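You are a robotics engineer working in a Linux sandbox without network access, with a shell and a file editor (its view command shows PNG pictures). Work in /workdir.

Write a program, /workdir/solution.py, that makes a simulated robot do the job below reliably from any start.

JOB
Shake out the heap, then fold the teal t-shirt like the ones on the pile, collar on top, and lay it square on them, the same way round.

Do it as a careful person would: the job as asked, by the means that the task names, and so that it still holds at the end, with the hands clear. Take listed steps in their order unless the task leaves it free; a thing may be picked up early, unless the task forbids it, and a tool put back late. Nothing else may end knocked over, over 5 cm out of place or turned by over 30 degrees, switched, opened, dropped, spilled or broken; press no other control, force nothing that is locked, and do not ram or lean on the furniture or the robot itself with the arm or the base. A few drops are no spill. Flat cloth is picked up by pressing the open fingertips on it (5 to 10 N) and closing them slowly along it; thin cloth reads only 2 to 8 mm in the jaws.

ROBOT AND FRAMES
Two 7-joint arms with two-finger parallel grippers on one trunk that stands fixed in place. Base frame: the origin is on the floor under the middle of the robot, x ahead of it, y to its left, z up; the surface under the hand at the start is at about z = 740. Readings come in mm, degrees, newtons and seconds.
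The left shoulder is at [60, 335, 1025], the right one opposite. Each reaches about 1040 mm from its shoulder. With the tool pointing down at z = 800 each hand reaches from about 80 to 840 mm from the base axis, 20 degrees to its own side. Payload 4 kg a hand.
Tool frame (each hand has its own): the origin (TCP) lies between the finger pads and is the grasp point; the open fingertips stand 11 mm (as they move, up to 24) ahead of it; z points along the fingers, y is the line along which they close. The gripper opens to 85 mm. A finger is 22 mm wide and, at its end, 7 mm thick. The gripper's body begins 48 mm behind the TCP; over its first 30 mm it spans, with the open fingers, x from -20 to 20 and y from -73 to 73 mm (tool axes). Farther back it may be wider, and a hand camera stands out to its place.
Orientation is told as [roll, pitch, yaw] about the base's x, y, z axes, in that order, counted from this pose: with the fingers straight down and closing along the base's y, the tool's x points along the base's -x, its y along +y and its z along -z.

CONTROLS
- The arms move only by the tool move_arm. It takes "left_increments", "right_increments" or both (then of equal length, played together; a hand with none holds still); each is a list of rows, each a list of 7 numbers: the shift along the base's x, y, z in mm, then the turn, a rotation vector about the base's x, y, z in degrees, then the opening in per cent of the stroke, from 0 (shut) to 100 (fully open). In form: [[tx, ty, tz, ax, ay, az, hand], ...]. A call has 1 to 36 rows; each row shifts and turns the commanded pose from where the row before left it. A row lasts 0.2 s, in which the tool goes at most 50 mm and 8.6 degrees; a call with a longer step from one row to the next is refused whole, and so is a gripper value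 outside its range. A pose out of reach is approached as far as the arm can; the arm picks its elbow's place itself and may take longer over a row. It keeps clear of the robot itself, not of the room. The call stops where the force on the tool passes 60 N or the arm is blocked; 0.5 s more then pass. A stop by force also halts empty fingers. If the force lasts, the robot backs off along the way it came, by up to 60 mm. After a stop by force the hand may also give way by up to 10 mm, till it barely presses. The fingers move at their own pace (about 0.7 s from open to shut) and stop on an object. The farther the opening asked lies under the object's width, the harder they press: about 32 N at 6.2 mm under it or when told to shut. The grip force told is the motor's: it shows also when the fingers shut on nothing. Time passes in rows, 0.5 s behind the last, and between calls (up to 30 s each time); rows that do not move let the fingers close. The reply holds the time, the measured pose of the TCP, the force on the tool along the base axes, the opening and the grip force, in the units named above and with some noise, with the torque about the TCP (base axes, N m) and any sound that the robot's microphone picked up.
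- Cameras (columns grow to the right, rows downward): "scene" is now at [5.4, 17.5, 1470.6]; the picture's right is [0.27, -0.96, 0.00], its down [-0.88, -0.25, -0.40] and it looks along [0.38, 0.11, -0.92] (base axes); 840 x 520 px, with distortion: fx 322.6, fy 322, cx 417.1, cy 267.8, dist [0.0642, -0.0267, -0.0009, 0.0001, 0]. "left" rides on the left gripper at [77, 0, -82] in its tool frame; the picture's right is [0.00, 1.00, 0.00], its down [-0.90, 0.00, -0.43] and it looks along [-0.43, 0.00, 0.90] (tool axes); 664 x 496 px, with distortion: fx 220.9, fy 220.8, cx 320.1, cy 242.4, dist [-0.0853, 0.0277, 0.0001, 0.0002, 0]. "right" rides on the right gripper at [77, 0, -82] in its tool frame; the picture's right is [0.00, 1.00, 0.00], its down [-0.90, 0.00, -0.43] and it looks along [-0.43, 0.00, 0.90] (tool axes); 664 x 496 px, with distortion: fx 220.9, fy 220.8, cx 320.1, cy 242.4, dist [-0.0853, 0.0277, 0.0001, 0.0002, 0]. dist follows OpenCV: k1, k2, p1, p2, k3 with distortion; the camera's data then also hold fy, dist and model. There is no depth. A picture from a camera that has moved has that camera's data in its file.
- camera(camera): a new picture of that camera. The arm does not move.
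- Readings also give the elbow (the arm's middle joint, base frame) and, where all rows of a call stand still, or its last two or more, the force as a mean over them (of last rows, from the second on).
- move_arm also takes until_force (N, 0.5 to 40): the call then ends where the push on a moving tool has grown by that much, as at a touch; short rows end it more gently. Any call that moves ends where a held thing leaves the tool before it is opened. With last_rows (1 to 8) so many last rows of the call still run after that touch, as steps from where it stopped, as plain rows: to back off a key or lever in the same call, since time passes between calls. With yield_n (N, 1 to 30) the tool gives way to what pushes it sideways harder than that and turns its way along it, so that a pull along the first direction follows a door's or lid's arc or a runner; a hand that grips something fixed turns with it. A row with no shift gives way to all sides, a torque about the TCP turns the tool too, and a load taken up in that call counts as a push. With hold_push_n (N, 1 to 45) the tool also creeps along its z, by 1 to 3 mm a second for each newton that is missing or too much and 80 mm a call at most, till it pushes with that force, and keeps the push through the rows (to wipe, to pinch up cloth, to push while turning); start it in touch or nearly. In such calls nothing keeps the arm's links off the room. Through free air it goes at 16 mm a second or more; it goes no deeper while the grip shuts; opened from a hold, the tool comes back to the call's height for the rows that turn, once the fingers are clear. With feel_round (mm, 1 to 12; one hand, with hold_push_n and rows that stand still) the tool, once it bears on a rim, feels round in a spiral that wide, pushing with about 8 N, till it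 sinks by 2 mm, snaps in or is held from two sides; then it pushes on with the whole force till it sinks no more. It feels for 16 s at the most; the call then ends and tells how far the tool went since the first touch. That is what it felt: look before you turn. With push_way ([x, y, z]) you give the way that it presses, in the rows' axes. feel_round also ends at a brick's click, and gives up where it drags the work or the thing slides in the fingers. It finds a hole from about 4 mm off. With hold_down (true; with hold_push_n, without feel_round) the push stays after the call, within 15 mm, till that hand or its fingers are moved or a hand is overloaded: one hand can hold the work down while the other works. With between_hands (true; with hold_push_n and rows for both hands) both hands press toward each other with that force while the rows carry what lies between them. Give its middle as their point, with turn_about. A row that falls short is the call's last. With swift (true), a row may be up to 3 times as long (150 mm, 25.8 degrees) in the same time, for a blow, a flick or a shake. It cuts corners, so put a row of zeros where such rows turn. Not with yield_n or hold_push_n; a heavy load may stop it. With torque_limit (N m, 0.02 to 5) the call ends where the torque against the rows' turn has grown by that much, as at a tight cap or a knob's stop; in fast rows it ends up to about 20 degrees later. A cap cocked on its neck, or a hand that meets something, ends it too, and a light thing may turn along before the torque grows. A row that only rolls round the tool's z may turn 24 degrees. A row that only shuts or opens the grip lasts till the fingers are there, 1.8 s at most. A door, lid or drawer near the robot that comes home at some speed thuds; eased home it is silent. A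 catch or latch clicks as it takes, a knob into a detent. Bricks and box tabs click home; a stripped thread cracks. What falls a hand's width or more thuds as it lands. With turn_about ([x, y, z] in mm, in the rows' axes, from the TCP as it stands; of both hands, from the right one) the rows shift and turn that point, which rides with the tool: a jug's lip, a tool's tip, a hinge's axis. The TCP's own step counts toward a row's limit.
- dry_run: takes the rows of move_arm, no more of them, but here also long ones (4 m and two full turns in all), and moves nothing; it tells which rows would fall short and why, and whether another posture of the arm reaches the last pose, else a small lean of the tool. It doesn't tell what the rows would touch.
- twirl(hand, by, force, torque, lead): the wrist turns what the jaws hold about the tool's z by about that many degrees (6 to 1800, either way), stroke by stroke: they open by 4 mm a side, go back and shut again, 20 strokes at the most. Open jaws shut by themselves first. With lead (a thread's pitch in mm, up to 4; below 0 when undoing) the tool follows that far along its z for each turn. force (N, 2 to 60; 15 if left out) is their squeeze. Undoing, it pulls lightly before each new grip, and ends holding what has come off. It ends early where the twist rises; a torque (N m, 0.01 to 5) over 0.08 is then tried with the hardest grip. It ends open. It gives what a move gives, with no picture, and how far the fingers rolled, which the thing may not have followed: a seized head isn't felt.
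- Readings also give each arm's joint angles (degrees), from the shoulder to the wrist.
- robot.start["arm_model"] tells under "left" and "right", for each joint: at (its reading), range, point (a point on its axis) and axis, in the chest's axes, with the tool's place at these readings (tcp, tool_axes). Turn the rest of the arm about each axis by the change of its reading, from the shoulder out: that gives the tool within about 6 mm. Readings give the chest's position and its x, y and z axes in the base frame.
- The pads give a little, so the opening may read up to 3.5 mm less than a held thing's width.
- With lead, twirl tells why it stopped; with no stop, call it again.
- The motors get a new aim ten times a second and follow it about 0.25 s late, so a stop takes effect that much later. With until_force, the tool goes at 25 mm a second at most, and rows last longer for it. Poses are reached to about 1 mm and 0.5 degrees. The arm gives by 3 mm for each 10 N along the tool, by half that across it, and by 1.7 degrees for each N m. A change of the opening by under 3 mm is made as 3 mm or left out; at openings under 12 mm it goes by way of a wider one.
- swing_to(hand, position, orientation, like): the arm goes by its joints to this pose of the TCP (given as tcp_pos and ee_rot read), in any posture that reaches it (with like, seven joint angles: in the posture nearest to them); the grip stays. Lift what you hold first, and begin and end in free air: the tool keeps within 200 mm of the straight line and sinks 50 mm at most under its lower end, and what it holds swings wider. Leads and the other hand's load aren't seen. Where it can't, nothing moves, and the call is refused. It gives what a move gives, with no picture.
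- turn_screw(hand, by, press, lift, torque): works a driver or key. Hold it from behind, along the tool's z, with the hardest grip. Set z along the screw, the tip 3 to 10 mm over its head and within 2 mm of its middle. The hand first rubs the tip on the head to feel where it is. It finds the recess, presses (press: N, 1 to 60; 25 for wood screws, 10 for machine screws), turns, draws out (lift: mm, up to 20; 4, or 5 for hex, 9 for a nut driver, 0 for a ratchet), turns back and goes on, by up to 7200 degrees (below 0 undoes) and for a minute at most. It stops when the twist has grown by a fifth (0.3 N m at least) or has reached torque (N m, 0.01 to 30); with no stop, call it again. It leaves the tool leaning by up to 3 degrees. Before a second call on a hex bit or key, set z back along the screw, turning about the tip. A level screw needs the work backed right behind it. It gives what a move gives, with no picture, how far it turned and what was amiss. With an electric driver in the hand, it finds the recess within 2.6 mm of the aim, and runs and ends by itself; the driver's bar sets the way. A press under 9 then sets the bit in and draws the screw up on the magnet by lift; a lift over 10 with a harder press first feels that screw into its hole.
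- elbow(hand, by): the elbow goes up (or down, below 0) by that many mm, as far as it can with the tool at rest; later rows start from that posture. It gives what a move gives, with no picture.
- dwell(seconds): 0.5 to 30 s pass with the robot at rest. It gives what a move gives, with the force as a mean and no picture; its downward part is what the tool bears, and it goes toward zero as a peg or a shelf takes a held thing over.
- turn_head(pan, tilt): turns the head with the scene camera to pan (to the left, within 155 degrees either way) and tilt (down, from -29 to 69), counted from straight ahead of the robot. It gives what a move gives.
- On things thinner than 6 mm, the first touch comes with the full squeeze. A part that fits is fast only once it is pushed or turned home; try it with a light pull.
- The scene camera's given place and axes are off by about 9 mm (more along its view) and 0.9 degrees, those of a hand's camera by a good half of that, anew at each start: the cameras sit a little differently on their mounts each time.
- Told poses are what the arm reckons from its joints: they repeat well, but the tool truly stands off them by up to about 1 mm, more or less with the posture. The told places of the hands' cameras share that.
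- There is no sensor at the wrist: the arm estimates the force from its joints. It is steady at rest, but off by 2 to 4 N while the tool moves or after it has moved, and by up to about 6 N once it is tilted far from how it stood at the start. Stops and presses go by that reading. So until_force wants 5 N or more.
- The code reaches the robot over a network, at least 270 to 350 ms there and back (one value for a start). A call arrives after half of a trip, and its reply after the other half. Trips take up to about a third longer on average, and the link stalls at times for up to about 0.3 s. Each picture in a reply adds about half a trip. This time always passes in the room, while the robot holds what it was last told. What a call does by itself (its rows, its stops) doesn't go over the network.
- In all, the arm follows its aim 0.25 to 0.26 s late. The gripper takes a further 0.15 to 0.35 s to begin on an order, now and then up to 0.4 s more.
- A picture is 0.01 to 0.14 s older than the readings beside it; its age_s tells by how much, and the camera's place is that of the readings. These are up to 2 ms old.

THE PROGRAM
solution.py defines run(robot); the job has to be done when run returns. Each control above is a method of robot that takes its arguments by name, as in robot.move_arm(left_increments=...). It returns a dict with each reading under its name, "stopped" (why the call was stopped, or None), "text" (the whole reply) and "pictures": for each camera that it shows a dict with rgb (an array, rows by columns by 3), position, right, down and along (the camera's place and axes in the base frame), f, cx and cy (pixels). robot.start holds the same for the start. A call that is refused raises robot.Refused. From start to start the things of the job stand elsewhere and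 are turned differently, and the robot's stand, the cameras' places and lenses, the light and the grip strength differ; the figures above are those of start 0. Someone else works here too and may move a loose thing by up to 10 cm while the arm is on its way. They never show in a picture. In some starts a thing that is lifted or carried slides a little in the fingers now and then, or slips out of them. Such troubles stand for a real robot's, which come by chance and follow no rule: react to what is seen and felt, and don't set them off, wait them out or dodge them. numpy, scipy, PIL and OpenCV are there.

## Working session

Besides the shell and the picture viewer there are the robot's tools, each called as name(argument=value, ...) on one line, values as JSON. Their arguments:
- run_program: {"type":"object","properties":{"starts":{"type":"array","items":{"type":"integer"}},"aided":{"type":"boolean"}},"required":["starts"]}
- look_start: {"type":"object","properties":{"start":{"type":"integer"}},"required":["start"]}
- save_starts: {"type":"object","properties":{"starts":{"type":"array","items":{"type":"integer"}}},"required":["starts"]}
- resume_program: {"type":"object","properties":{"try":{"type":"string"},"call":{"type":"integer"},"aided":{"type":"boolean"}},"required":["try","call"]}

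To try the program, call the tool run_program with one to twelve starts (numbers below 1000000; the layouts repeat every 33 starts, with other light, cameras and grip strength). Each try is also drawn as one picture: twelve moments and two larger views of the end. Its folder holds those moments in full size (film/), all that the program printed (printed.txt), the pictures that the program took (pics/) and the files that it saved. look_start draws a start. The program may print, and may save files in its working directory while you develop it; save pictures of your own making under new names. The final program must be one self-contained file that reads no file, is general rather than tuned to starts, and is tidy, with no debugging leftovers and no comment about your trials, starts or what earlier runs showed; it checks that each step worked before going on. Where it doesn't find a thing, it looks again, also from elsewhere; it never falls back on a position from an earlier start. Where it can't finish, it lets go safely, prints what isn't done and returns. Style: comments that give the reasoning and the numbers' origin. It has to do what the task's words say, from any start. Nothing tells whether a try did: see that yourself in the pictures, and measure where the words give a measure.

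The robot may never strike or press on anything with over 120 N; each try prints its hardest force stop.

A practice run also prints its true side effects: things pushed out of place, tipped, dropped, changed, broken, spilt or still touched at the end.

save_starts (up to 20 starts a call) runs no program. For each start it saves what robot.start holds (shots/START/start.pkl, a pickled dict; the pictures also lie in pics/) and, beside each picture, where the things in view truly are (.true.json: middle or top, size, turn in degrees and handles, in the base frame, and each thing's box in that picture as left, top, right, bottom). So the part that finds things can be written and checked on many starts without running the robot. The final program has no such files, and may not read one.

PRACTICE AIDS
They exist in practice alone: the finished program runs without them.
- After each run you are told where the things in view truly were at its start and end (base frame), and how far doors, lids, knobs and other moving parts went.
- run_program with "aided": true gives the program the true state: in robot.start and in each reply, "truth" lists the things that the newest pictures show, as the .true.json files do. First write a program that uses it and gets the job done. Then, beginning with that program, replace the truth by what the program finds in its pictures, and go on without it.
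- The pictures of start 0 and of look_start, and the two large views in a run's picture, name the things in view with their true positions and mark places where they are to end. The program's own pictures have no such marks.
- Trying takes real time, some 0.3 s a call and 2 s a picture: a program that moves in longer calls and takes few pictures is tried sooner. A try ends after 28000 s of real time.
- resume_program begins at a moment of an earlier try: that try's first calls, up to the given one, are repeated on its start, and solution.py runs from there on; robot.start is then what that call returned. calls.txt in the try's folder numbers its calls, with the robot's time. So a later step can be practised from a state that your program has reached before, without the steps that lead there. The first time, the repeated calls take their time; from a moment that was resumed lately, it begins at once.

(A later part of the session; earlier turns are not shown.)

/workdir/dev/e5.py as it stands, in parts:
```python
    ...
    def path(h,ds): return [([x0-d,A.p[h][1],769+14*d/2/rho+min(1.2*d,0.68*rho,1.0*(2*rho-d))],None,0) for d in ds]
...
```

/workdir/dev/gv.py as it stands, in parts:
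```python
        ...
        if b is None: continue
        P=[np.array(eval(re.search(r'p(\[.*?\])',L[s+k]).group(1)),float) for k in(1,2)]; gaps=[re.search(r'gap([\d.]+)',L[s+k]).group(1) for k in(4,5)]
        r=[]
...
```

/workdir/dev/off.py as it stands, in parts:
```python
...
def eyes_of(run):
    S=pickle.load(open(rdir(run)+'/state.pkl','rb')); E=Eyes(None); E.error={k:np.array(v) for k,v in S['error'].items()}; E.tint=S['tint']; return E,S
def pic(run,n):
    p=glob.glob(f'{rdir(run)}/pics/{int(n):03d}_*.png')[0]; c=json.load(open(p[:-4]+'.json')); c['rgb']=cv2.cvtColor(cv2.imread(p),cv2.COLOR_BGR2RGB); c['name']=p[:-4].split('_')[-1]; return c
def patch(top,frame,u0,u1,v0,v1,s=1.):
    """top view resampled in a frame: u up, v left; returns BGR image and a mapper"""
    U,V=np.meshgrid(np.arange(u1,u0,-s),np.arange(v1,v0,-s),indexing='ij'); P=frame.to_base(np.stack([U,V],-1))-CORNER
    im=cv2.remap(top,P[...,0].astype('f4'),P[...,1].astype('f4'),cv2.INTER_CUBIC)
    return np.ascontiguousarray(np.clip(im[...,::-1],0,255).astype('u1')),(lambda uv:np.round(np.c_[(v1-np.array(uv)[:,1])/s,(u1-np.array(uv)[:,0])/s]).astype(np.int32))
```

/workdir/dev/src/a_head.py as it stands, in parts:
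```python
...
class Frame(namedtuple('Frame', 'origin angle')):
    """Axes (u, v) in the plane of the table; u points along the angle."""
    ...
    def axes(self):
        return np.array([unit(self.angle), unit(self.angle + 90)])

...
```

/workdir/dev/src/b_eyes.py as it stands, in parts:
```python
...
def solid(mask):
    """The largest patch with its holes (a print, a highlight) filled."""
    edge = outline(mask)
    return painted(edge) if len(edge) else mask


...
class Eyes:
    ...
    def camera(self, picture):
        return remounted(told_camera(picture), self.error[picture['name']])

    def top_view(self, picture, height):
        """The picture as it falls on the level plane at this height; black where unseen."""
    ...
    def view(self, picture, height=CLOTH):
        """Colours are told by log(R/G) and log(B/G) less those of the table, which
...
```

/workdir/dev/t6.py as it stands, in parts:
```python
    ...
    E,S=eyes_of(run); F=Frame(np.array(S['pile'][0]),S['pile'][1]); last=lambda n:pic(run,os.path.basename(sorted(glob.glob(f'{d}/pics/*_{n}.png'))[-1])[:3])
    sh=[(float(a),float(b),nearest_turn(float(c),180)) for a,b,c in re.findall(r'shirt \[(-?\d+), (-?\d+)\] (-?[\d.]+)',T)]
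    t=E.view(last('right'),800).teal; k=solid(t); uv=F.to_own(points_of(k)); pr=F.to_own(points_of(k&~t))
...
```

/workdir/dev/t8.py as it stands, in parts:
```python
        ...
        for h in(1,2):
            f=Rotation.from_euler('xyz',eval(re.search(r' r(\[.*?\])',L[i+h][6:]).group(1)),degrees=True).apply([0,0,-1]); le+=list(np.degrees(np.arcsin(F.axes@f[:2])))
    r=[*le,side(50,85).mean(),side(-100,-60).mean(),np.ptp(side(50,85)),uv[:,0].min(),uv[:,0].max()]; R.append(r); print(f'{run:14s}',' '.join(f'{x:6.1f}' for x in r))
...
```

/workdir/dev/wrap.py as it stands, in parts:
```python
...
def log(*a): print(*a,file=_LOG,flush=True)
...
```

```bash
cd /workdir/dev; ls old old/v042; python3 end.py 042; cp s.jpg m0.jpg; python3 t6.py 041 042 043 044 045 047 048; grep -n "check\|over" ../runs/042_start1004/log.txt | tail
```

```text
old:
v038
v042
v053

old/v042:
a_head.py
b_eyes.py
c_arms.py
d_job.py
042_start1004    u -113..114 v -99..88 rect 227x187 turn -1.0 fill 0.92 []
042_start1005    u -122..113 v -105..92 rect 231x190 turn -3.2 fill 0.92 []
042_start1006    u -121..116 v -94..96 rect 232x187 turn 3.8 fill 0.92 []
042_start1007    u -114..121 v -102..85 rect 236x183 turn -1.9 fill 0.92 []
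042_start1009    u -112..122 v -103..91 rect 233x193 turn -3.0 fill 0.90 []
042_start1010    u -111..119 v -97..92 rect 229x189 turn -1.3 fill 0.91 []
042_start1011    u -119..120 v -94..89 rect 236x183 turn -2.4 fill 0.93 []
042_start1012    u -117..118 v -106..89 rect 235x195 turn -2.1 fill 0.88 []
042_start1013    u -115..121 v -95..90 rect 236x184 turn -0.8 fill 0.91 []
042_start1014    u -121..119 v -97..95 rect 240x192 turn -0.7 fill 0.90 []
042_start1016    u -116..118 v -103..86 rect 231x187 turn -5.6 fill 0.89 []
042_start1017    u -115..112 v -100..92 rect 228x192 turn -0.7 fill 0.90 []
041_start10     0.7     2.1     1.2  -422.8     7.2  -213.2  -107.5    91.6   -91.5    91.2    -1.4    -7.9    -0.2
041_start11     0.4     0.9     0.9  -430.0     1.7  -206.0   -98.7    95.9   -93.0    89.5    -2.3    -1.4    -1.8
041_start12     1.1     2.5     3.1  -445.0     2.6  -197.0   -99.8    80.2   -94.8    86.8    -9.0    -9.8    -4.0
041_start13     0.5     1.1     1.0  -363.6     4.1  -169.4   -99.6   106.0   -85.6    92.8     1.7     3.2     3.6
041_start2     0.3     0.3     0.5  -407.3   -12.1  -176.7  -101.4    90.3   -91.0    90.2     0.1    -5.5    -0.4
041_start25     0.9     1.1     2.5  -512.5    11.4  -173.5  -109.3    90.4   -93.9    85.6    -0.3    -9.4    -4.2
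041_start3     0.0     0.3    -0.3  -405.3   -10.1  -179.7  -101.9    87.3   -90.3    90.3    -1.2    -7.3     0.0
041_start5    -1.3    -1.4     4.1  -393.4    11.4  -198.6   -91.5   105.3   -90.4    92.8     0.9     6.9     1.2
041_start6     0.0    -0.2    -0.7  -455.8    -8.8  -184.2   -95.6    95.7   -92.6    92.6     0.3     0.0     0.0
041_start7     0.4    -0.1    -0.4  -419.8    -9.7  -168.2  -105.4    87.0   -94.9    88.1    -3.5    -9.2    -3.4
041_start8     0.1     0.4     2.7  -424.0     0.4  -167.0  -104.4    91.6   -91.6    83.6    -7.6    -6.4    -4.0
041_start9     0.2     0.4    -1.6  -377.8    16.2  -206.2   -86.3    99.2   -88.0    91.0     6.1     6.5     1.5
042_start1004     1.8     2.2    -5.7  -424.6    -5.4  -162.4   -96.7    85.3   -86.4    86.9    -4.7    -5.7     0.2
042_start1005    -1.1    -1.9   -10.7  -375.6    -6.4  -215.4  -103.5    82.8   -86.7    89.1    -8.4   -10.3     1.2
042_start1006    -0.5    -1.3    -0.9  -342.8    -8.4  -196.2   -89.9    94.8   -91.7    84.8    -7.3     2.4    -3.4
042_start1007     0.8     0.8    -2.4  -391.0    12.1  -202.0  -100.5    79.5   -86.9    83.8    -8.4   -10.5    -1.5
042_start1009     0.0    -0.6    -3.2  -414.9    -2.7  -172.1  -100.7    88.2   -86.7    84.2    -6.9    -6.2    -1.2
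042_start1010     1.3     0.6     1.4  -396.5   -18.3  -189.5   -94.5    90.5   -84.1    85.8    -0.0    -2.0     0.8
042_start1011     0.6    -0.1     0.0  -414.3    -4.6  -174.7   -92.6    87.3   -82.2    86.4     1.5    -2.6     2.1
042_start1012    -1.9    -2.0    -1.8  -429.7     5.6  -158.3  -104.2    84.0   -87.7    84.9    -4.3   -10.1    -1.4
042_start1013     0.9     0.2    -2.6  -376.1    14.8  -209.9   -93.2    86.7   -84.2    83.2    -2.2    -3.2    -0.5
042_start1014     1.2     0.9     3.4  -399.4    -7.7  -193.6   -95.8    87.9   -89.0    80.5    -6.8    -3.9    -4.2
042_start1016     0.3    -0.6     1.8  -386.6    -1.9  -202.4  -101.6    82.7   -85.9    80.4    -7.9    -9.5    -2.8
042_start1017     0.4     0.5    -3.5  -354.7    -8.8  -181.3   -97.7    90.1   -88.3    86.6    -6.7    -3.8    -0.9
047_start1018     1.0     0.6     0.9  -416.3     7.2  -217.7   -88.7    87.6   -83.8    82.0    -2.4    -0.6    -0.9
047_start1019    -1.1    -1.9     0.0  -369.2     8.9  -170.8  -107.8    80.2   -92.5    83.9    -8.1   -13.8    -4.3
047_start1021     1.2     0.8     0.9  -490.6     2.0  -145.4   -98.5    95.6   -84.2    83.6     0.1    -1.4    -0.3
048_start1004     0.5     0.4     0.9  -424.4    -5.3  -161.6  -113.4    77.8   -92.6    85.0    -7.7   -17.8    -3.8
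048_start1005     0.4    -0.3     0.7  -376.0    -6.3  -214.0   -98.4    86.8   -87.2    86.2    -0.3    -5.8    -0.5
048_start1019     0.6    -0.8     0.7  -369.5     8.8  -171.5  -109.6    82.8   -95.7    82.4    -6.8   -13.4    -6.6
048_start1020     1.2     0.6     1.4  -338.7    -2.4  -253.3  -103.2    85.4   -88.0    84.1    -9.1    -8.9    -2.0
open strip packet piley pilea wall top- top+ bot- bot+ print topmid botmid
[ 4.000e-01  2.000e-01 -2.000e-01 -4.048e+02 -1.000e-01 -1.881e+02
 -9.970e+01  8.890e+01 -8.910e+01  8.640e+01 -3.600e+00 -5.400e+00
 -1.300e+00]
[ 0.8  1.1  2.9 38.3  8.7 22.5  6.4  6.7  3.7  3.5  4.   5.7  2.3]
[np.float64(-0.01), np.float64(0.06), np.float64(0.12), np.float64(0.1), np.float64(0.07), np.float64(-0.16), np.float64(0.1), np.float64(0.12)]
```

View /workdir/dev/m0.jpg

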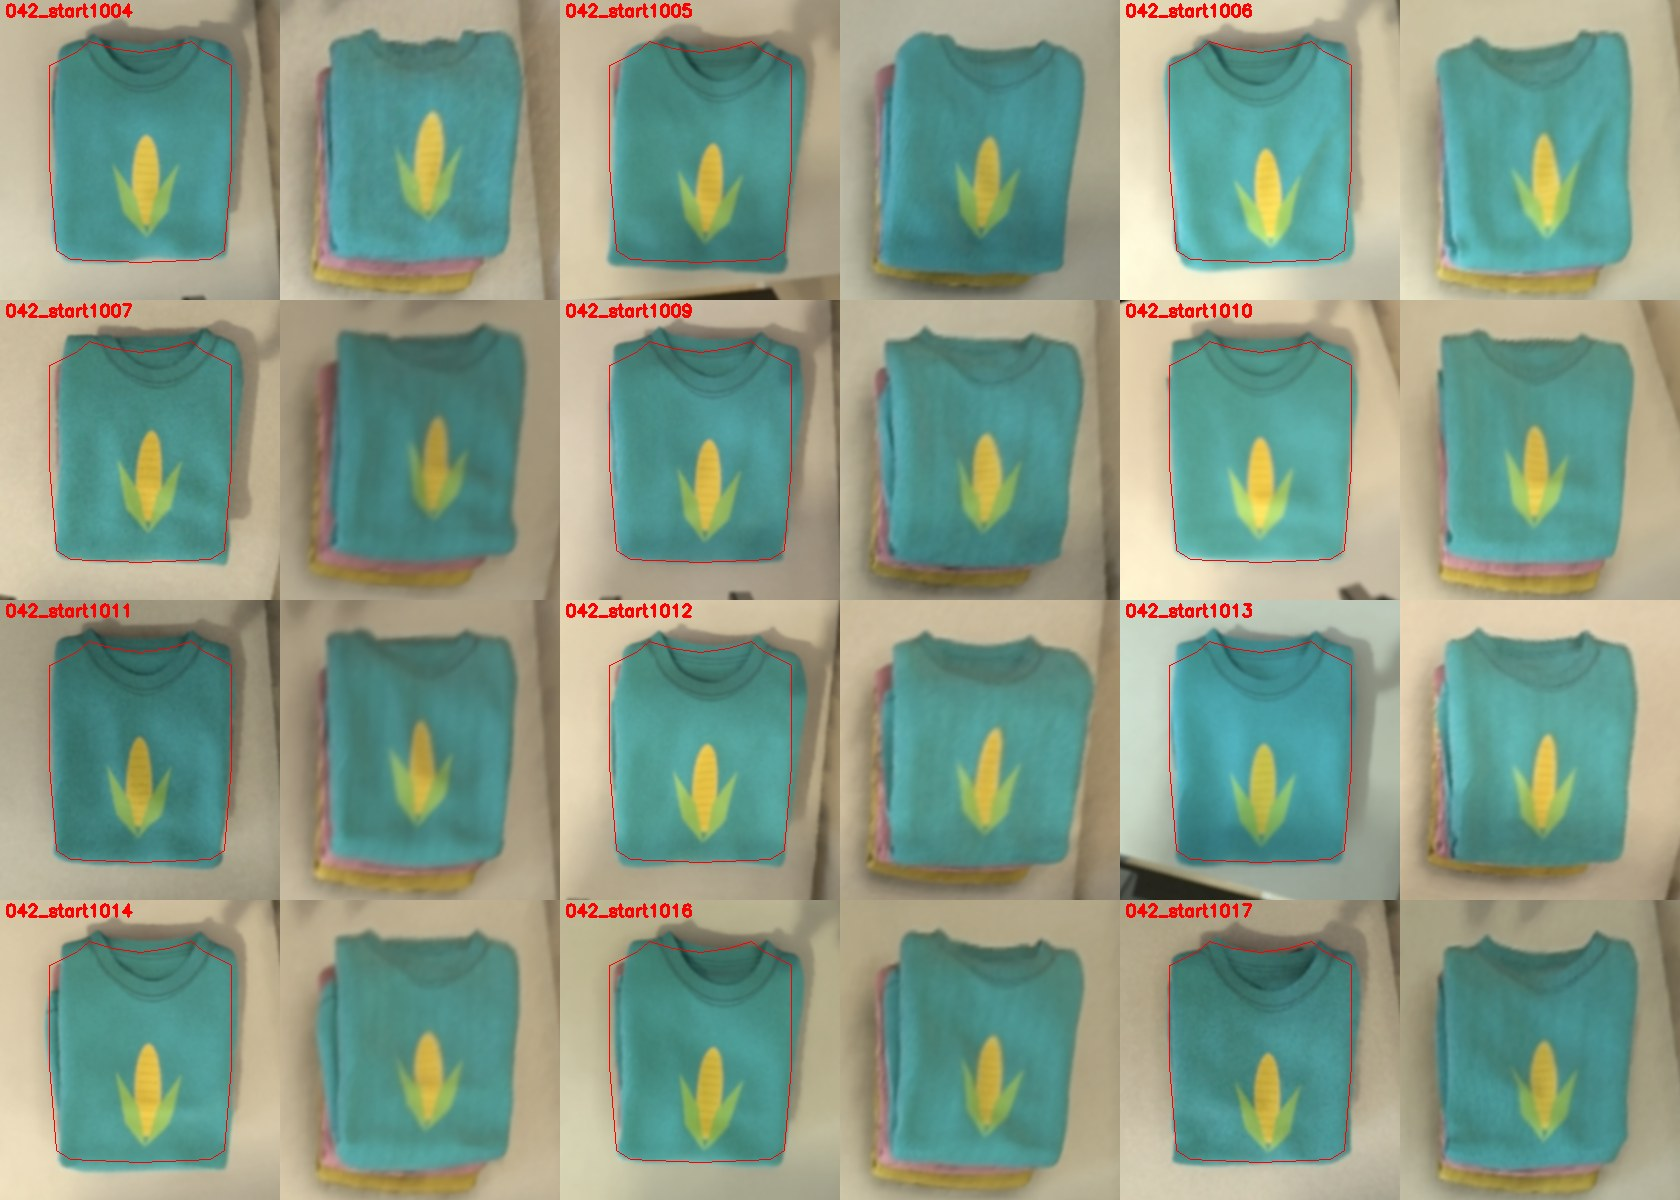

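```bash
cd /workdir/dev; sed -n '/def fold(self/,$p' old/v042/d_job.py; sed -n '/def within_reach/,/def play/p' old/v042/c_arms.py; cat pk2.py
```

```text
    def within_reach(self, hand, target):
        """The pose, with the fingers tipped away from the shoulder as far as the reach needs."""
        away = unit(heading(target.tips - self.shoulder[hand]))
        for extra in range(60):
            leaning = target._replace(lean=target.lean + extra * away)
            wrist = behind_tips(leaning, self.hand_length)
            if np.linalg.norm(wrist - self.shoulder[hand]) <= self.reach:
                return leaning
        raise Failed(f'{np.round(target.tips)} is out of the {hand} hand\'s reach')

    def play(self, rows, **options):
"""pk2.py RUNGLOB... : the packet before it is lifted"""
exec(open('/workdir/dev/off.py').read())
import re
ims=[]
for d in sum([sorted(glob.glob(f'/workdir/runs/{a}*')) for a in sys.argv[1:]],[]):
    run=os.path.basename(d); E,S=eyes_of(run)
    cams=[l for l in open(d+'/log.txt') if re.match(r'#\d+ .* camera .* scene',l)]
    fs=sorted(glob.glob(d+'/pics/*_scene.png'))[-len(cams):]
    f=[f for l,f in zip(cams,fs) if 'find_shirt' in l][-1]
    c=pic(run,os.path.basename(f)[:3]); k=solid(E.view(c,750).teal); top=E.top_view(c,750)
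    im,mp=patch(top,Frame(points_of(k).mean(0),0),-135,135,-115,115,1.); g=np.median(top[k][:,1]); im=np.clip((im.astype('f4')*(130/g)-130)*1.5+130,0,255).astype('u1')
    cv2.putText(im,run,(5,14),0,.5,(0,0,255),1); ims.append(im)
n=min(6,len(ims))
while len(ims)%n: ims.append(ims[0]*0)
cv2.imwrite('/workdir/dev/s.jpg',np.vstack([np.hstack(ims[i:i+n]) for i in range(0,len(ims),n)]),[1,88])
```

```bash
cd /workdir/dev; sed -n '/fold_hem done/,/lay_on_pile done/p' ../runs/054_start2003/log.txt | head -90 | cut -c1-170
```

```text
== fold_hem done at call 144, 267s, 810r
#145 0s 812r camera take<sight<find_shirt scene 
   shirt [689, 41] -178.7 misfit 9 area 38101 up False
#146 270s 816r move_arm move<approach<set_down   
    l p[461, 97, 954] r[-5, 0, -89] f[-2, 0, -1] gap52.4 gf0 j[21, 29, -12, 86, 3, 70, -124] el[253, 262, 1392] 
    r p[465, -28, 956] r[5, 0, 91] f[0, -2, 3] gap52.4 gf0 j[35, 34, 0, 77, -3, 74, -123] el[254, -200, 1375]
#147 272s 818r move_arm move<approach<set_down   
    l p[461, 97, 824] r[-5, 0, -89] f[-1, -1, 0] gap52.4 gf0 j[22, 40, -11, 96, 6, 50, -125] el[310, 237, 1350] 
    r p[464, -27, 823] r[5, 0, 91] f[0, -1, 1] gap52.0 gf0 j[35, 43, 1, 87, -4, 54, -121] el[297, -169, 1333]
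#148 0s 819r camera take<undisturbed<set_down scene 
#149 275s 832r move_arm move<set_down<pinch   
    l p[461, 98, 770] r[-5, 0, -89] f[0, 0, 2] gap52.4 gf0 j[21, 45, -11, 98, 8, 42, -127] el[339, 227, 1323] 
    r p[465, -26, 769] r[5, 0, 91] f[0, 0, 2] gap52.4 gf0 j[36, 48, 1, 89, -4, 47, -120] el[317, -153, 1307]
#150 277s 855r move_arm press<set_down<pinch   
    l p[462, 98, 766] r[-5, 0, -89] f[0, 0, 7] gap52.7 gf1 j[21, 46, -11, 97, 8, 42, -127] el[341, 226, 1320] 
    r p[464, -25, 766] r[5, 0, 91] f[1, -1, 8] gap52.7 gf1 j[36, 48, 1, 89, -5, 47, -120] el[319, -151, 1304]
#151 0s 863r camera take<undisturbed<set_down scene 
#152 281s 921r move_arm sweep_shut<pinch<take_hold   
    l p[441, 95, 771] r[-5, -1, -89] f[3, -1, 8] gap7.6 gf14 j[22, 43, -11, 102, 7, 40, -127] el[328, 226, 1332] 
    r p[443, -25, 772] r[5, 0, 91] f[2, -2, 9] gap7.2 gf15 j[37, 46, 1, 93, -5, 45, -122] el[304, -152, 1317]
#153 283s 945r move_arm move<carry<lay_on_pile   
    l p[410, 96, 857] r[0, 0, -88] f[0, 0, -1] gap6.5 gf12 j[27, 30, -9, 106, 6, 45, -131] el[247, 239, 1391] 
    r p[413, -27, 857] r[0, 0, 92] f[0, -1, 1] gap5.2 gf24 j[44, 33, 4, 98, -3, 48, -126] el[232, -174, 1376]
#154 285s 966r move_arm move<carry<lay_on_pile   
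    l p[368, 93, 952] r[0, 0, -89] f[0, -2, 0] gap6.5 gf10 j[29, 17, -10, 105, 4, 58, -132] el[170, 274, 1427] 
    r p[371, -27, 952] r[0, 0, 92] f[-1, -1, 2] gap5.2 gf24 j[48, 22, 5, 97, -2, 61, -130] el[172, -215, 1414]
#155 287s 983r move_arm move<carry<lay_on_pile   
    l p[368, 92, 1052] r[0, 0, -89] f[1, 0, 0] gap6.5 gf12 j[30, 12, -10, 92, 2, 76, -131] el[139, 292, 1436] 
    r p[371, -27, 1052] r[0, 0, 91] f[1, 0, 2] gap5.2 gf24 j[48, 17, 5, 85, -2, 78, -131] el[149, -240, 1426]
#156 0s 987r camera take<lay_on_pile<work scene 
#157 291s 1022r move_arm move<carry<lay_on_pile   
    l p[489, -274, 1017] r[7, -17, -77] f[0, -1, -2] gap5.9 gf10 j[52, 52, -8, 33, 8, 77, -161] el[267, 70, 1283] 
    r p[524, -396, 1019] r[0, 0, 104] f[0, -2, 2] gap5.2 gf24 j[3, 23, 17, 82, -7, 75, -61] el[229, -327, 1410]
#158 0s 1027r camera take<lay_on_pile<work scene 
#159 294s 1056r move_arm move<carry<lay_on_pile   
    l p[376, -310, 919] r[1, -7, -75] f[1, 2, 0] gap5.9 gf10 j[62, 60, -7, 32, 6, 81, -171] el[236, 11, 1236] 
    r p[406, -429, 919] r[0, 0, 105] f[0, -1, 1] gap5.2 gf24 j[-2, 16, 18, 114, -6, 50, -52] el[179, -340, 1428]
#160 297s 1081r move_arm move<carry<lay_on_pile   
    l p[280, -340, 821] r[0, -2, -75] f[0, 1, 3] gap5.2 gf24 j[73, 66, 3, 35, -3, 77, -176] el[181, -37, 1192] 
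    r p[311, -457, 821] r[0, 0, 105] f[0, 0, 4] gap5.6 gf24 j[-16, 21, 15, 135, -14, 24, -33] el[206, -377, 1417]
#161 301s 1108r move_arm move<release<lay_on_pile   
    l p[230, -352, 889] r[0, -4, -75] f[1, 1, 0] gap36.4 gf0 j[80, 61, 15, 35, -14, 81, -176] el[131, -33, 1226] 
    r p[262, -469, 889] r[0, 0, 105] f[1, -1, 0] gap36.4 gf0 j[-17, 6, 20, 135, -4, 39, -35] el[105, -350, 1443]
#162 302s 1109r move_arm move<withdraw<lay_on_pile   
    l p[230, -352, 889] r[0, -4, -75] f[1, 1, 0] gap36.4 gf0 j[80, 61, 15, 35, -14, 81, -176] el[131, -33, 1226] 
    r p[262, -469, 889] r[0, 0, 105] f[1, -1, 1] gap36.4 gf0 j[-17, 6, 20, 135, -4, 39, -35] el[105, -350, 1443]
#163 304s 1110r move_arm move<withdraw<lay_on_pile   
    l p[230, -350, 942] r[0, -7, -75] f[0, 1, 0] gap36.4 gf0 j[80, 56, 15, 36, -13, 82, -176] el[125, -14, 1258] 
    r p[261, -469, 943] r[0, 0, 105] f[-2, 0, 1] gap36.4 gf0 j[-15, -1, 20, 129, 0, 52, -40] el[53, -334, 1446]
#164 307s 1113r move_arm move<park<withdraw   
    l p[500, 190, 1062] r[0, 0, -76] f[-1, -1, 0] gap36.4 gf0 j[33, 22, 24, 78, -9, 82, -114] el[195, 249, 1415] 
    r p[501, -191, 1061] r[0, 0, 105] f[0, -1, 1] gap36.4 gf0 j[16, 21, -2, 77, 1, 82, -93] el[208, -293, 1417]
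#165 308s 1115r elbow raise_elbows<park<withdraw   
    l p[500, 190, 1062] r[0, 0, -76] f[-1, -1, 0] gap36.4 gf0 j[33, 22, 24, 78, -9, 82, -114] el[195, 249, 1415] 
    r p[501, -190, 1061] r[0, 0, 105] f[0, -1, 2] gap36.4 gf0 j[16, 21, -2, 77, 1, 82, -94] el[208, -293, 1417]
#166 310s 1115r elbow raise_elbows<park<withdraw   
    l p[500, 190, 1062] r[0, 0, -76] f[-1, -1, 0] gap36.4 gf0 j[33, 22, 24, 78, -9, 82, -114] el[195, 249, 1415] 
    r p[501, -190, 1061] r[0, 0, 105] f[0, -1, 2] gap36.4 gf0 j[16, 21, -2, 77, 1, 82, -94] el[208, -293, 1417]
== lay_on_pile done at call 166, 310s, 1115r
```

```bash
cd /workdir/dev; grep -n "def " old/v042/d_job.py | tail -30; sed -n '/def fold_side/,$p' old/v042/d_job.py; grep -n "fold_side(" -B6 -A4 old/v042/d_job.py | head -40
```

```text
21:def corner_point(shirt, near, toward):
31:def folded_outline(low=-np.inf, high=np.inf, hem=0):
37:    def __init__(self, robot):
43:    def survey(self):
63:    def find_table(self, scene):
82:    def find_pile(self):
107:    def pile_stands(self, picture):
119:    def find_shirt(self, shape, angles, height=CLOTH):
130:    def undisturbed(self):
138:    def pinch(self, grips, force=7, thickness=0, margin=14):
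156:    def set_down(self, targets, force):
165:    def take_hold(self, look, choose_grips, **options):
176:    def expect(self, what, shape, tolerance, angles=(170, 180, 190), height=CLOTH):
184:    def shake_out(self):
188:        def shoulders(shirt):
206:        def at(from_wall, height, lean=0):
222:    def smooth(self):
255:    def fold_side(self, far, shape):
260:        def look():
266:        def ends(shirt):
280:        def swung(angle):
297:    def fold_hem(self, shape):
299:        def hem(shirt):
316:        def swung(part):
327:    def lay_on_pile(self, shape):
329:        def fold_end(shirt):
346:        def at(frame, u, z, lean=(0, 0)):
350:        def over_pile(part, height):
375:    def steps(self):
384:def run(robot):
    def fold_side(self, far, shape):
        """Folds one side in: the hand of that side takes the hem's corner, the other the sleeve."""
        near = OTHER[far]
        side = -SIDE[far]       # with the collar near, v runs to the robot's right

        def look():
            # The near arm crosses under the far one, whose elbow makes room for it.
            self.arms.park(180)
            self.arms.take_posture(far, ELBOW_OUT)
            return self.expect('the shirt face down', shape, 30)

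        def ends(shirt):
            inward = unit(shirt.frame.angle - side * 90)
            hem = corner_point(shirt, np.multiply(HEM_CORNER, [1, side]), [-1, side])
            tip = corner_point(shirt, np.multiply(SLEEVE_TIP, [1, side]), [0, side])
            # The whole width of the finger is to be on the cloth; the sleeve's tip is pointed.
            return {far: Grip(edge_point(shirt.mask, shirt.frame.to_base(hem + [18, 0]), inward),
                              inward, 22, 180, (15, 0)),
                    near: Grip(shirt.frame.to_base(tip), inward, 30, 180)}

        shirt, grips = self.take_hold(look, ends)
        # The bend takes up cloth, and more so where the sleeve's seam runs through it.
        crease = {far: self.pile.width / 2 - 3, near: self.pile.width / 2 + (10 if far == 'left' else 3)}
        held = {hand: self.arms.pose(hand) for hand in grips}

        def swung(angle):
            """On an ellipse, so that the flap stays slack and does not lift the rest.  The fingers
            tip toward the crease, as the flap hangs from them."""
            step = {}
            for hand, now in held.items():
                radius = side * shirt.frame.to_own(now.tips[:2])[1] - crease[hand]
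                (cosine, sine), inward = unit(angle), grips[hand].inward
                step[hand] = pose(now.tips[:2] + inward * radius * (1 - cosine),
                                  TABLE + 7 + 11 * angle / 180 + 0.75 * radius * sine, now.yaw,
                                  grips[hand].lean - inward * min(angle / 3, 25 if hand == near else 15))
            return step

        self.arms.carry(*map(swung, range(15, 91, 15)))
        self.arms.carry(*map(swung, range(105, 181, 15)))
        self.arms.release({hand: grip.inward for hand, grip in grips.items()})
        self.arms.withdraw()

    def fold_hem(self, shape):
        """Folds the hem up to just short of the neck."""
        def hem(shirt):
            inward = unit(shirt.frame.angle)
            # The hands stand as near each other as their bodies allow, leaning apart.
            return {hand: Grip(edge_point(shirt.mask, shirt.frame.to_base([0, -SIDE[hand] * 56]), inward),
                               inward, 38, 270, 6 * SIDE[hand] * unit(shirt.frame.angle + 90) + 8 * inward)
                    for hand in HANDS}

        self.arms.park(270)
        shirt, grips = self.take_hold(lambda: self.expect('a strip', shape, 25, height=CLOTH + 4), hem,
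                                      force=9, thickness=3, margin=16)
        way = unit(shirt.frame.angle)
        neck = edge_point(shirt.mask, shirt.frame.to_base(NECK), -way)
        held = {hand: self.arms.pose(hand) for hand in HANDS}
        # The hem lands 26 mm past the fingers.  It is to lie 18 mm short of the neck, since
        # turning the packet over moves it on by as much.
        length = (neck - (held['left'].tips + held['right'].tips)[:2] / 2) @ way - 38 - 14

        def swung(part):
            gone = part * length
            height = min(1.2 * gone, 0.34 * length, length - gone)
            return {hand: pose(now.tips[:2] + way * gone, TABLE + 7 + 14 * part + height, now.yaw, grips[hand].lean)
                    for hand, now in held.items()}

        self.arms.carry(*map(swung, (0.05, 0.285, 0.5)), pace=30)
        self.arms.carry(*map(swung, (0.66, 1)), pace=30)
        self.arms.release({hand: way for hand in HANDS}, sweep=45)
        self.arms.withdraw()

    def lay_on_pile(self, shape):
        """Lifts the packet by its fold and draws it onto the pile toward the robot, face up."""
        def fold_end(shirt):
            inward = unit(shirt.frame.angle)
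            edges = {hand: edge_point(shirt.mask, shirt.frame.to_base([220, -SIDE[hand] * 62]), inward)
                     for hand in HANDS}
            middle = (edges['left'] + edges['right']) / 2
            # Leaning ahead keeps the outer finger on the table while the inner one is on the packet.
            return {hand: Grip(edge + inward * ((middle - edge) @ inward), inward, 34, 270, 5 * inward)
                    for hand, edge in edges.items()}

        shirt, grips = self.take_hold(lambda: self.expect('a packet', shape, 25, height=CLOTH + 8), fold_end,
                                      force=9, margin=18)
        held = {hand: self.arms.pose(hand).tips[:2] for hand in HANDS}
        start = Frame((held['left'] + held['right']) / 2, nearest_turn(shirt.frame.angle + 180, 0))
        half = np.linalg.norm(held['left'] - held['right']) / 2
        along = start.to_own(points_of(shirt.mask))[:, 0]
        hanging, length = -along.min(), np.ptp(along)

        def at(frame, u, z, lean=(0, 0)):
            return {hand: pose(frame.to_base([u, SIDE[hand] * half]), z, frame.angle + SIDE[hand] * 270, lean)
                    for hand in HANDS}

        def over_pile(part, height):
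            """The hands after this part of their way along the pile.  The collar is set down
            12 mm too far and drawn home, so that it trails and does not curl under."""
            u = length / 2 + 12 - part * (hanging + 12)
            # The right hand's camera stands out by 92 mm, 90 mm up: it leans away from the wall.
            room = min(self.pile.frame.to_base([end, -half])[1] for end in (130, -140)) - self.table.right - 15
            aside = next((a for a in range(40) if unit(a) @ [92, -90] <= room), 40)
            return at(self.pile.frame, u, self.pile.top + height, (0, -aside))

        self.arms.carry(at(start, -5, TABLE + 40), at(start, -25, TABLE + 100), pace=30)
        self.arms.carry(at(start, -70, TABLE + 190), pace=30)
        for _ in range(4):
            # From here the whole pile is in view.
            self.arms.carry(at(start, -70, TABLE + 290), pace=30)
            self.pile_stands(self.eyes.take('scene'))
            self.arms.carry(over_pile(-0.05, hanging + 50), over_pile(-0.05, hanging + 20), pace=35)
            if self.pile_stands(self.eyes.take('scene')):
                break
        else:
            raise Failed('the pile does not stay in one place')
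        self.arms.carry(over_pile(0.1, hanging - 16), over_pile(0.525, 0.6 * hanging), pace=20)
        self.arms.carry(over_pile(0.875, 48), over_pile(1, 20), pace=20)
        self.arms.release({hand: -unit(self.pile.frame.angle) for hand in HANDS}, gap=36, sweep=30)
        self.arms.withdraw()

    def steps(self):
        half = self.pile.width / 2 - 4
        return [self.shake_out, self.smooth,
                lambda: self.fold_side('left', OPEN_SHIRT),
                lambda: self.fold_side('right', folded_outline(low=-half)),
                lambda: self.fold_hem(folded_outline(-half, half)),
                lambda: self.lay_on_pile(folded_outline(-half, half, 220))]


def run(robot):
    job = Job(robot)
    try:
        job.survey()
        for step in job.steps():
            step()
    except (Failed, robot.Refused) as why:
        print('Not done:', why)
249-                self.arms.lift_off(HANDS)
250-            self.arms.withdraw()
251-            if stroked and slack <= 7:
252-                return
253-        raise Failed('the shirt does not lie smooth')
254-
255:    def fold_side(self, far, shape):
256-        """Folds one side in: the hand of that side takes the hem's corner, the other the sleeve."""
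257-        near = OTHER[far]
258-        side = -SIDE[far]       # with the collar near, v runs to the robot's right
259-
--
372-        self.arms.release({hand: -unit(self.pile.frame.angle) for hand in HANDS}, gap=36, sweep=30)
373-        self.arms.withdraw()
374-
375-    def steps(self):
376-        half = self.pile.width / 2 - 4
377-        return [self.shake_out, self.smooth,
378:                lambda: self.fold_side('left', OPEN_SHIRT),
379:                lambda: self.fold_side('right', folded_outline(low=-half)),
380-                lambda: self.fold_hem(folded_outline(-half, half)),
381-                lambda: self.lay_on_pile(folded_outline(-half, half, 220))]
382-
383-
```

```bash
cd /workdir/dev; cat > pk3.py <<'EOF'
"""pk3.py RUNGLOB... : open, strip, packet, hanging, end (first round only)"""
exec(open('/workdir/dev/off.py').read())
import re
ims=[]
for d in sum([sorted(glob.glob(f'/workdir/runs/{a}*')) for a in sys.argv[1:]],[]):
    run=os.path.basename(d); E,S=eyes_of(run); L=open(d+'/log.txt').read().split('\n')
    cams=[(i,l) for i,l in enumerate(L) if re.match(r'#\d+ .* camera .* scene',l)]
    fs=sorted(glob.glob(d+'/pics/*_scene.png'))[-len(cams):]
    end=next(i for i,l in enumerate(L) if 'lay_on_pile done' in l)
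    looks=[(i,f) for (i,l),f in zip(cams,fs) if 'find_shirt' in l and i<end]
    row=[]
    for (i,f),h,(u0,u1) in((looks[-2],746,(-20,470)),(looks[-1],750,(190,470))):
        m=re.search(r'shirt \[(-?\d+), (-?\d+)\] (-?[\d.]+)',L[i+1]); F=Frame(np.array([float(m[1]),float(m[2])]),float(m[3])+180)
        c=pic(run,os.path.basename(f)[:3]); k=solid(E.view(c,h).teal); top=E.top_view(c,h)
        im,mp=patch(top,Frame(F.origin,0),-u1,-u0,-120,120,1.); g=np.median(top[k][:,1]); im=np.clip((im.astype('f4')*(130/g)-130)*1.5+130,0,255).astype('u1')
        row.append(im)
    im=np.vstack(row); cv2.putText(im,run,(5,14),0,.5,(0,0,255),1); ims.append(im)
n=min(6,len(ims))
while len(ims)%n: ims.append(ims[0]*0)
cv2.imwrite('/workdir/dev/s.jpg',np.vstack([np.hstack(ims[i:i+n]) for i in range(0,len(ims),n)]),[1,88])
EOF
python3 pk3.py 054
```

```text
(no output)
```

View /workdir/dev/s.jpg

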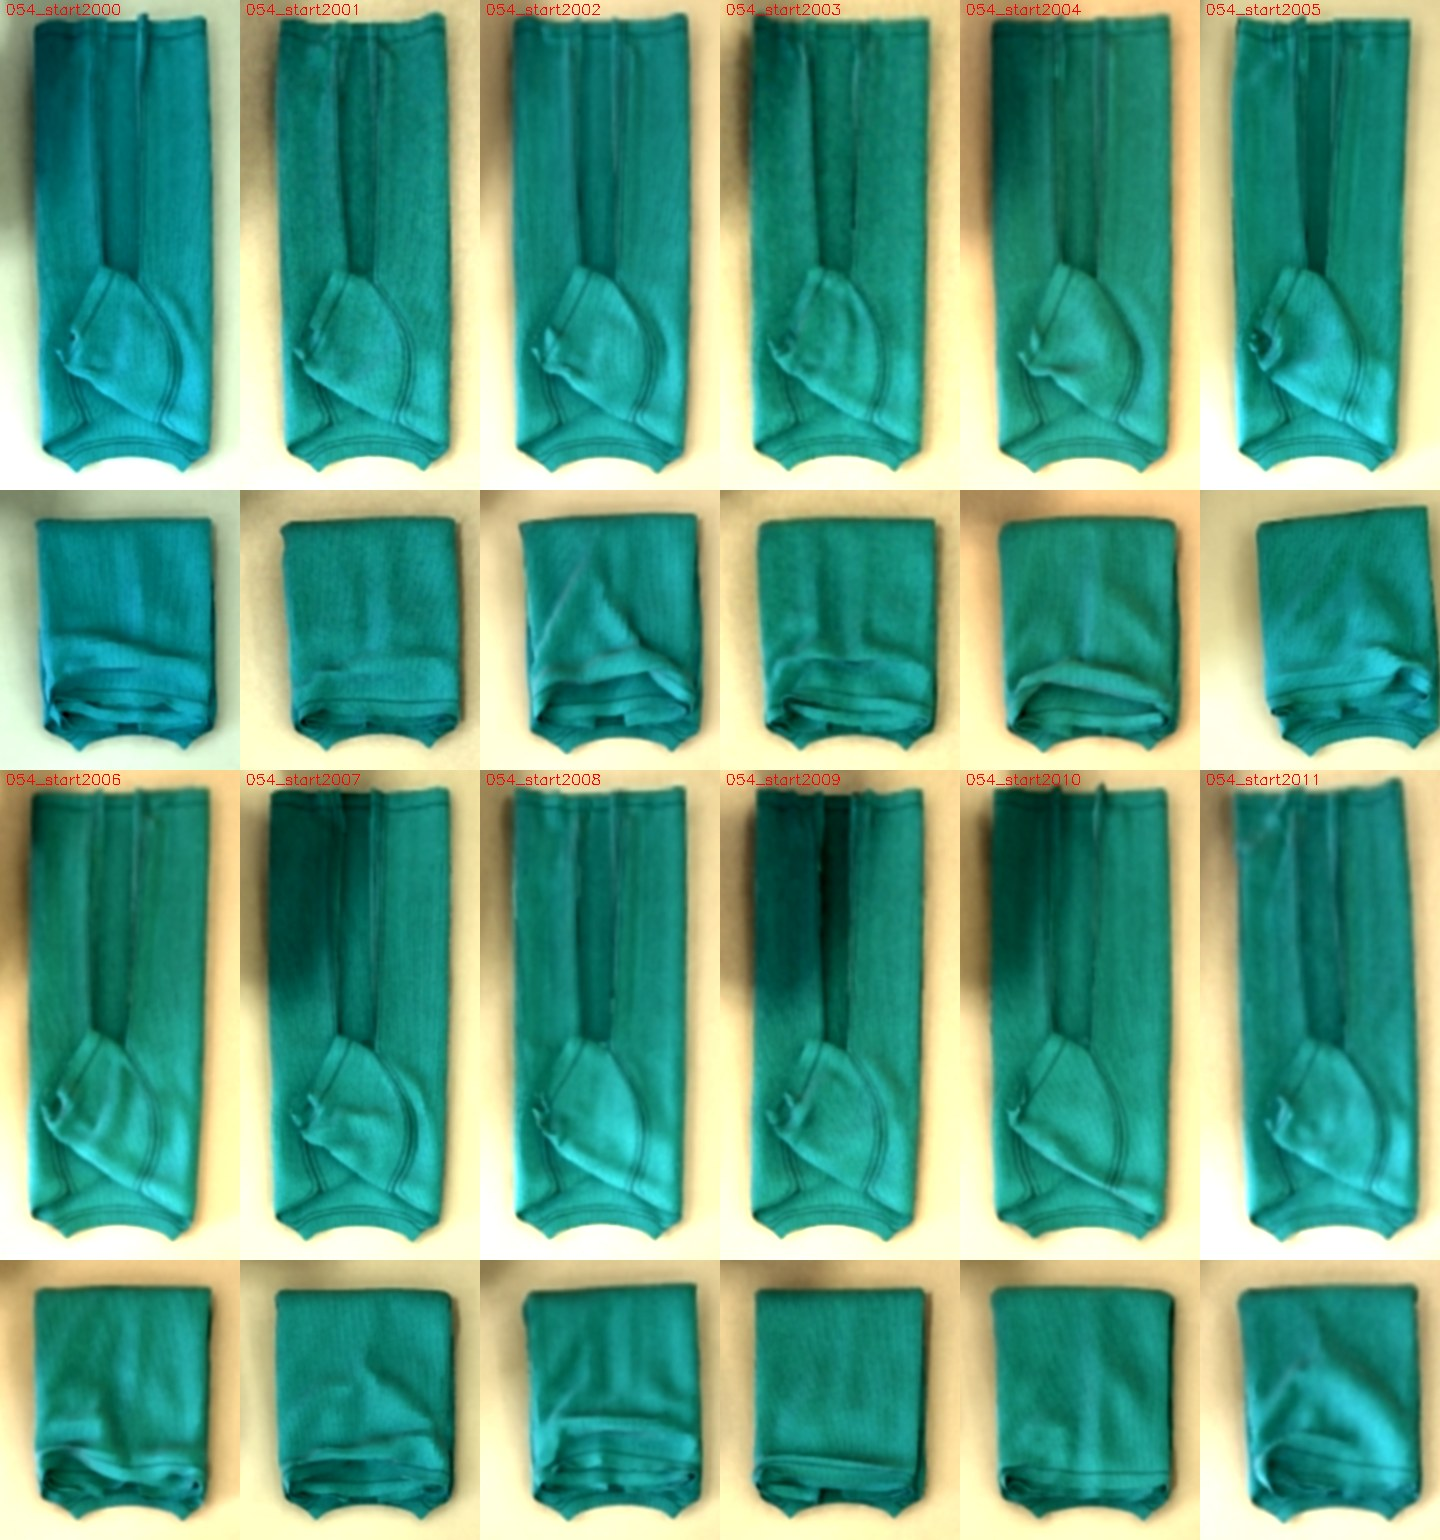

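```bash
cd /workdir/dev; cat > hp.py <<'EOF'
"""hp.py RUNGLOB... : hanging packet, resampled to the vertical plane through the hands"""
exec(open('/workdir/dev/off.py').read())
import re
def project(c,cam,P):
    q=(P-cam.position)@cam.axes.T; a,b=q[...,0]/q[...,2],q[...,1]/q[...,2]; r2=a*a+b*b; k1,k2,p1,p2,k3=c['dist']; g=1+r2*(k1+r2*(k2+r2*k3))
    return c['f']*(a*g+2*p1*a*b+p2*(r2+2*a*a))+c['cx'], c['fy']*(b*g+p1*(r2+2*b*b)+2*p2*a*b)+c['cy']
ims=[]
for d in sum([sorted(glob.glob(f'/workdir/runs/{a}*')) for a in sys.argv[1:]],[]):
    run=os.path.basename(d); E,S=eyes_of(run); L=open(d+'/log.txt').read().split('\n')
    cams=[(i,l) for i,l in enumerate(L) if re.match(r'#\d+ .* camera .* scene',l)]
    fs=sorted(glob.glob(d+'/pics/*_scene.png'))[-len(cams):]
    looks=[(i,f) for (i,l),f in zip(cams,fs) if 'take<lay_on_pile' in l][:2]
    row=[]
    for i,f in looks:
        p=[np.array(eval(re.search(r'p(\[.*?\])',L[i-k])[1]),float) for k in(2,1)]
        rot=[np.array(eval(re.search(r' r(\[.*?\])',L[i-k])[1]),float) for k in(2,1)]
        p=[a+22*Rotation.from_euler('xyz',r,degrees=True).apply([0,0,-1]) for a,r in zip(p,rot)]
        mid=(p[0]+p[1])/2; w=p[0]-p[1]; w[2]=0; w/=np.linalg.norm(w)
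        Z,V=np.meshgrid(np.arange(30,-270,-1.),np.arange(130,-130,-1.),indexing='ij')
        P=mid+V[...,None]*w+Z[...,None]*[0,0,1]; c=pic(run,os.path.basename(f)[:3]); x,y=project(c,E.camera(c),P)
        im=cv2.remap(c['rgb'],x.astype('f4'),y.astype('f4'),cv2.INTER_CUBIC)[...,::-1].copy()
        im=(255*(im/255.)**.7).astype('u1')
        for v in(-90,0,90): cv2.line(im,(130-v,0),(130-v,300),(0,0,255),1)
        row.append(im)
    im=np.vstack(row); cv2.putText(im,run,(5,14),0,.5,(0,0,255),1); ims.append(im)
n=min(6,len(ims))
while len(ims)%n: ims.append(ims[0]*0)
cv2.imwrite('/workdir/dev/s.jpg',np.vstack([np.hstack(ims[i:i+n]) for i in range(0,len(ims),n)]),[1,88])
EOF
python3 hp.py 054
```

```text
(no output)
```

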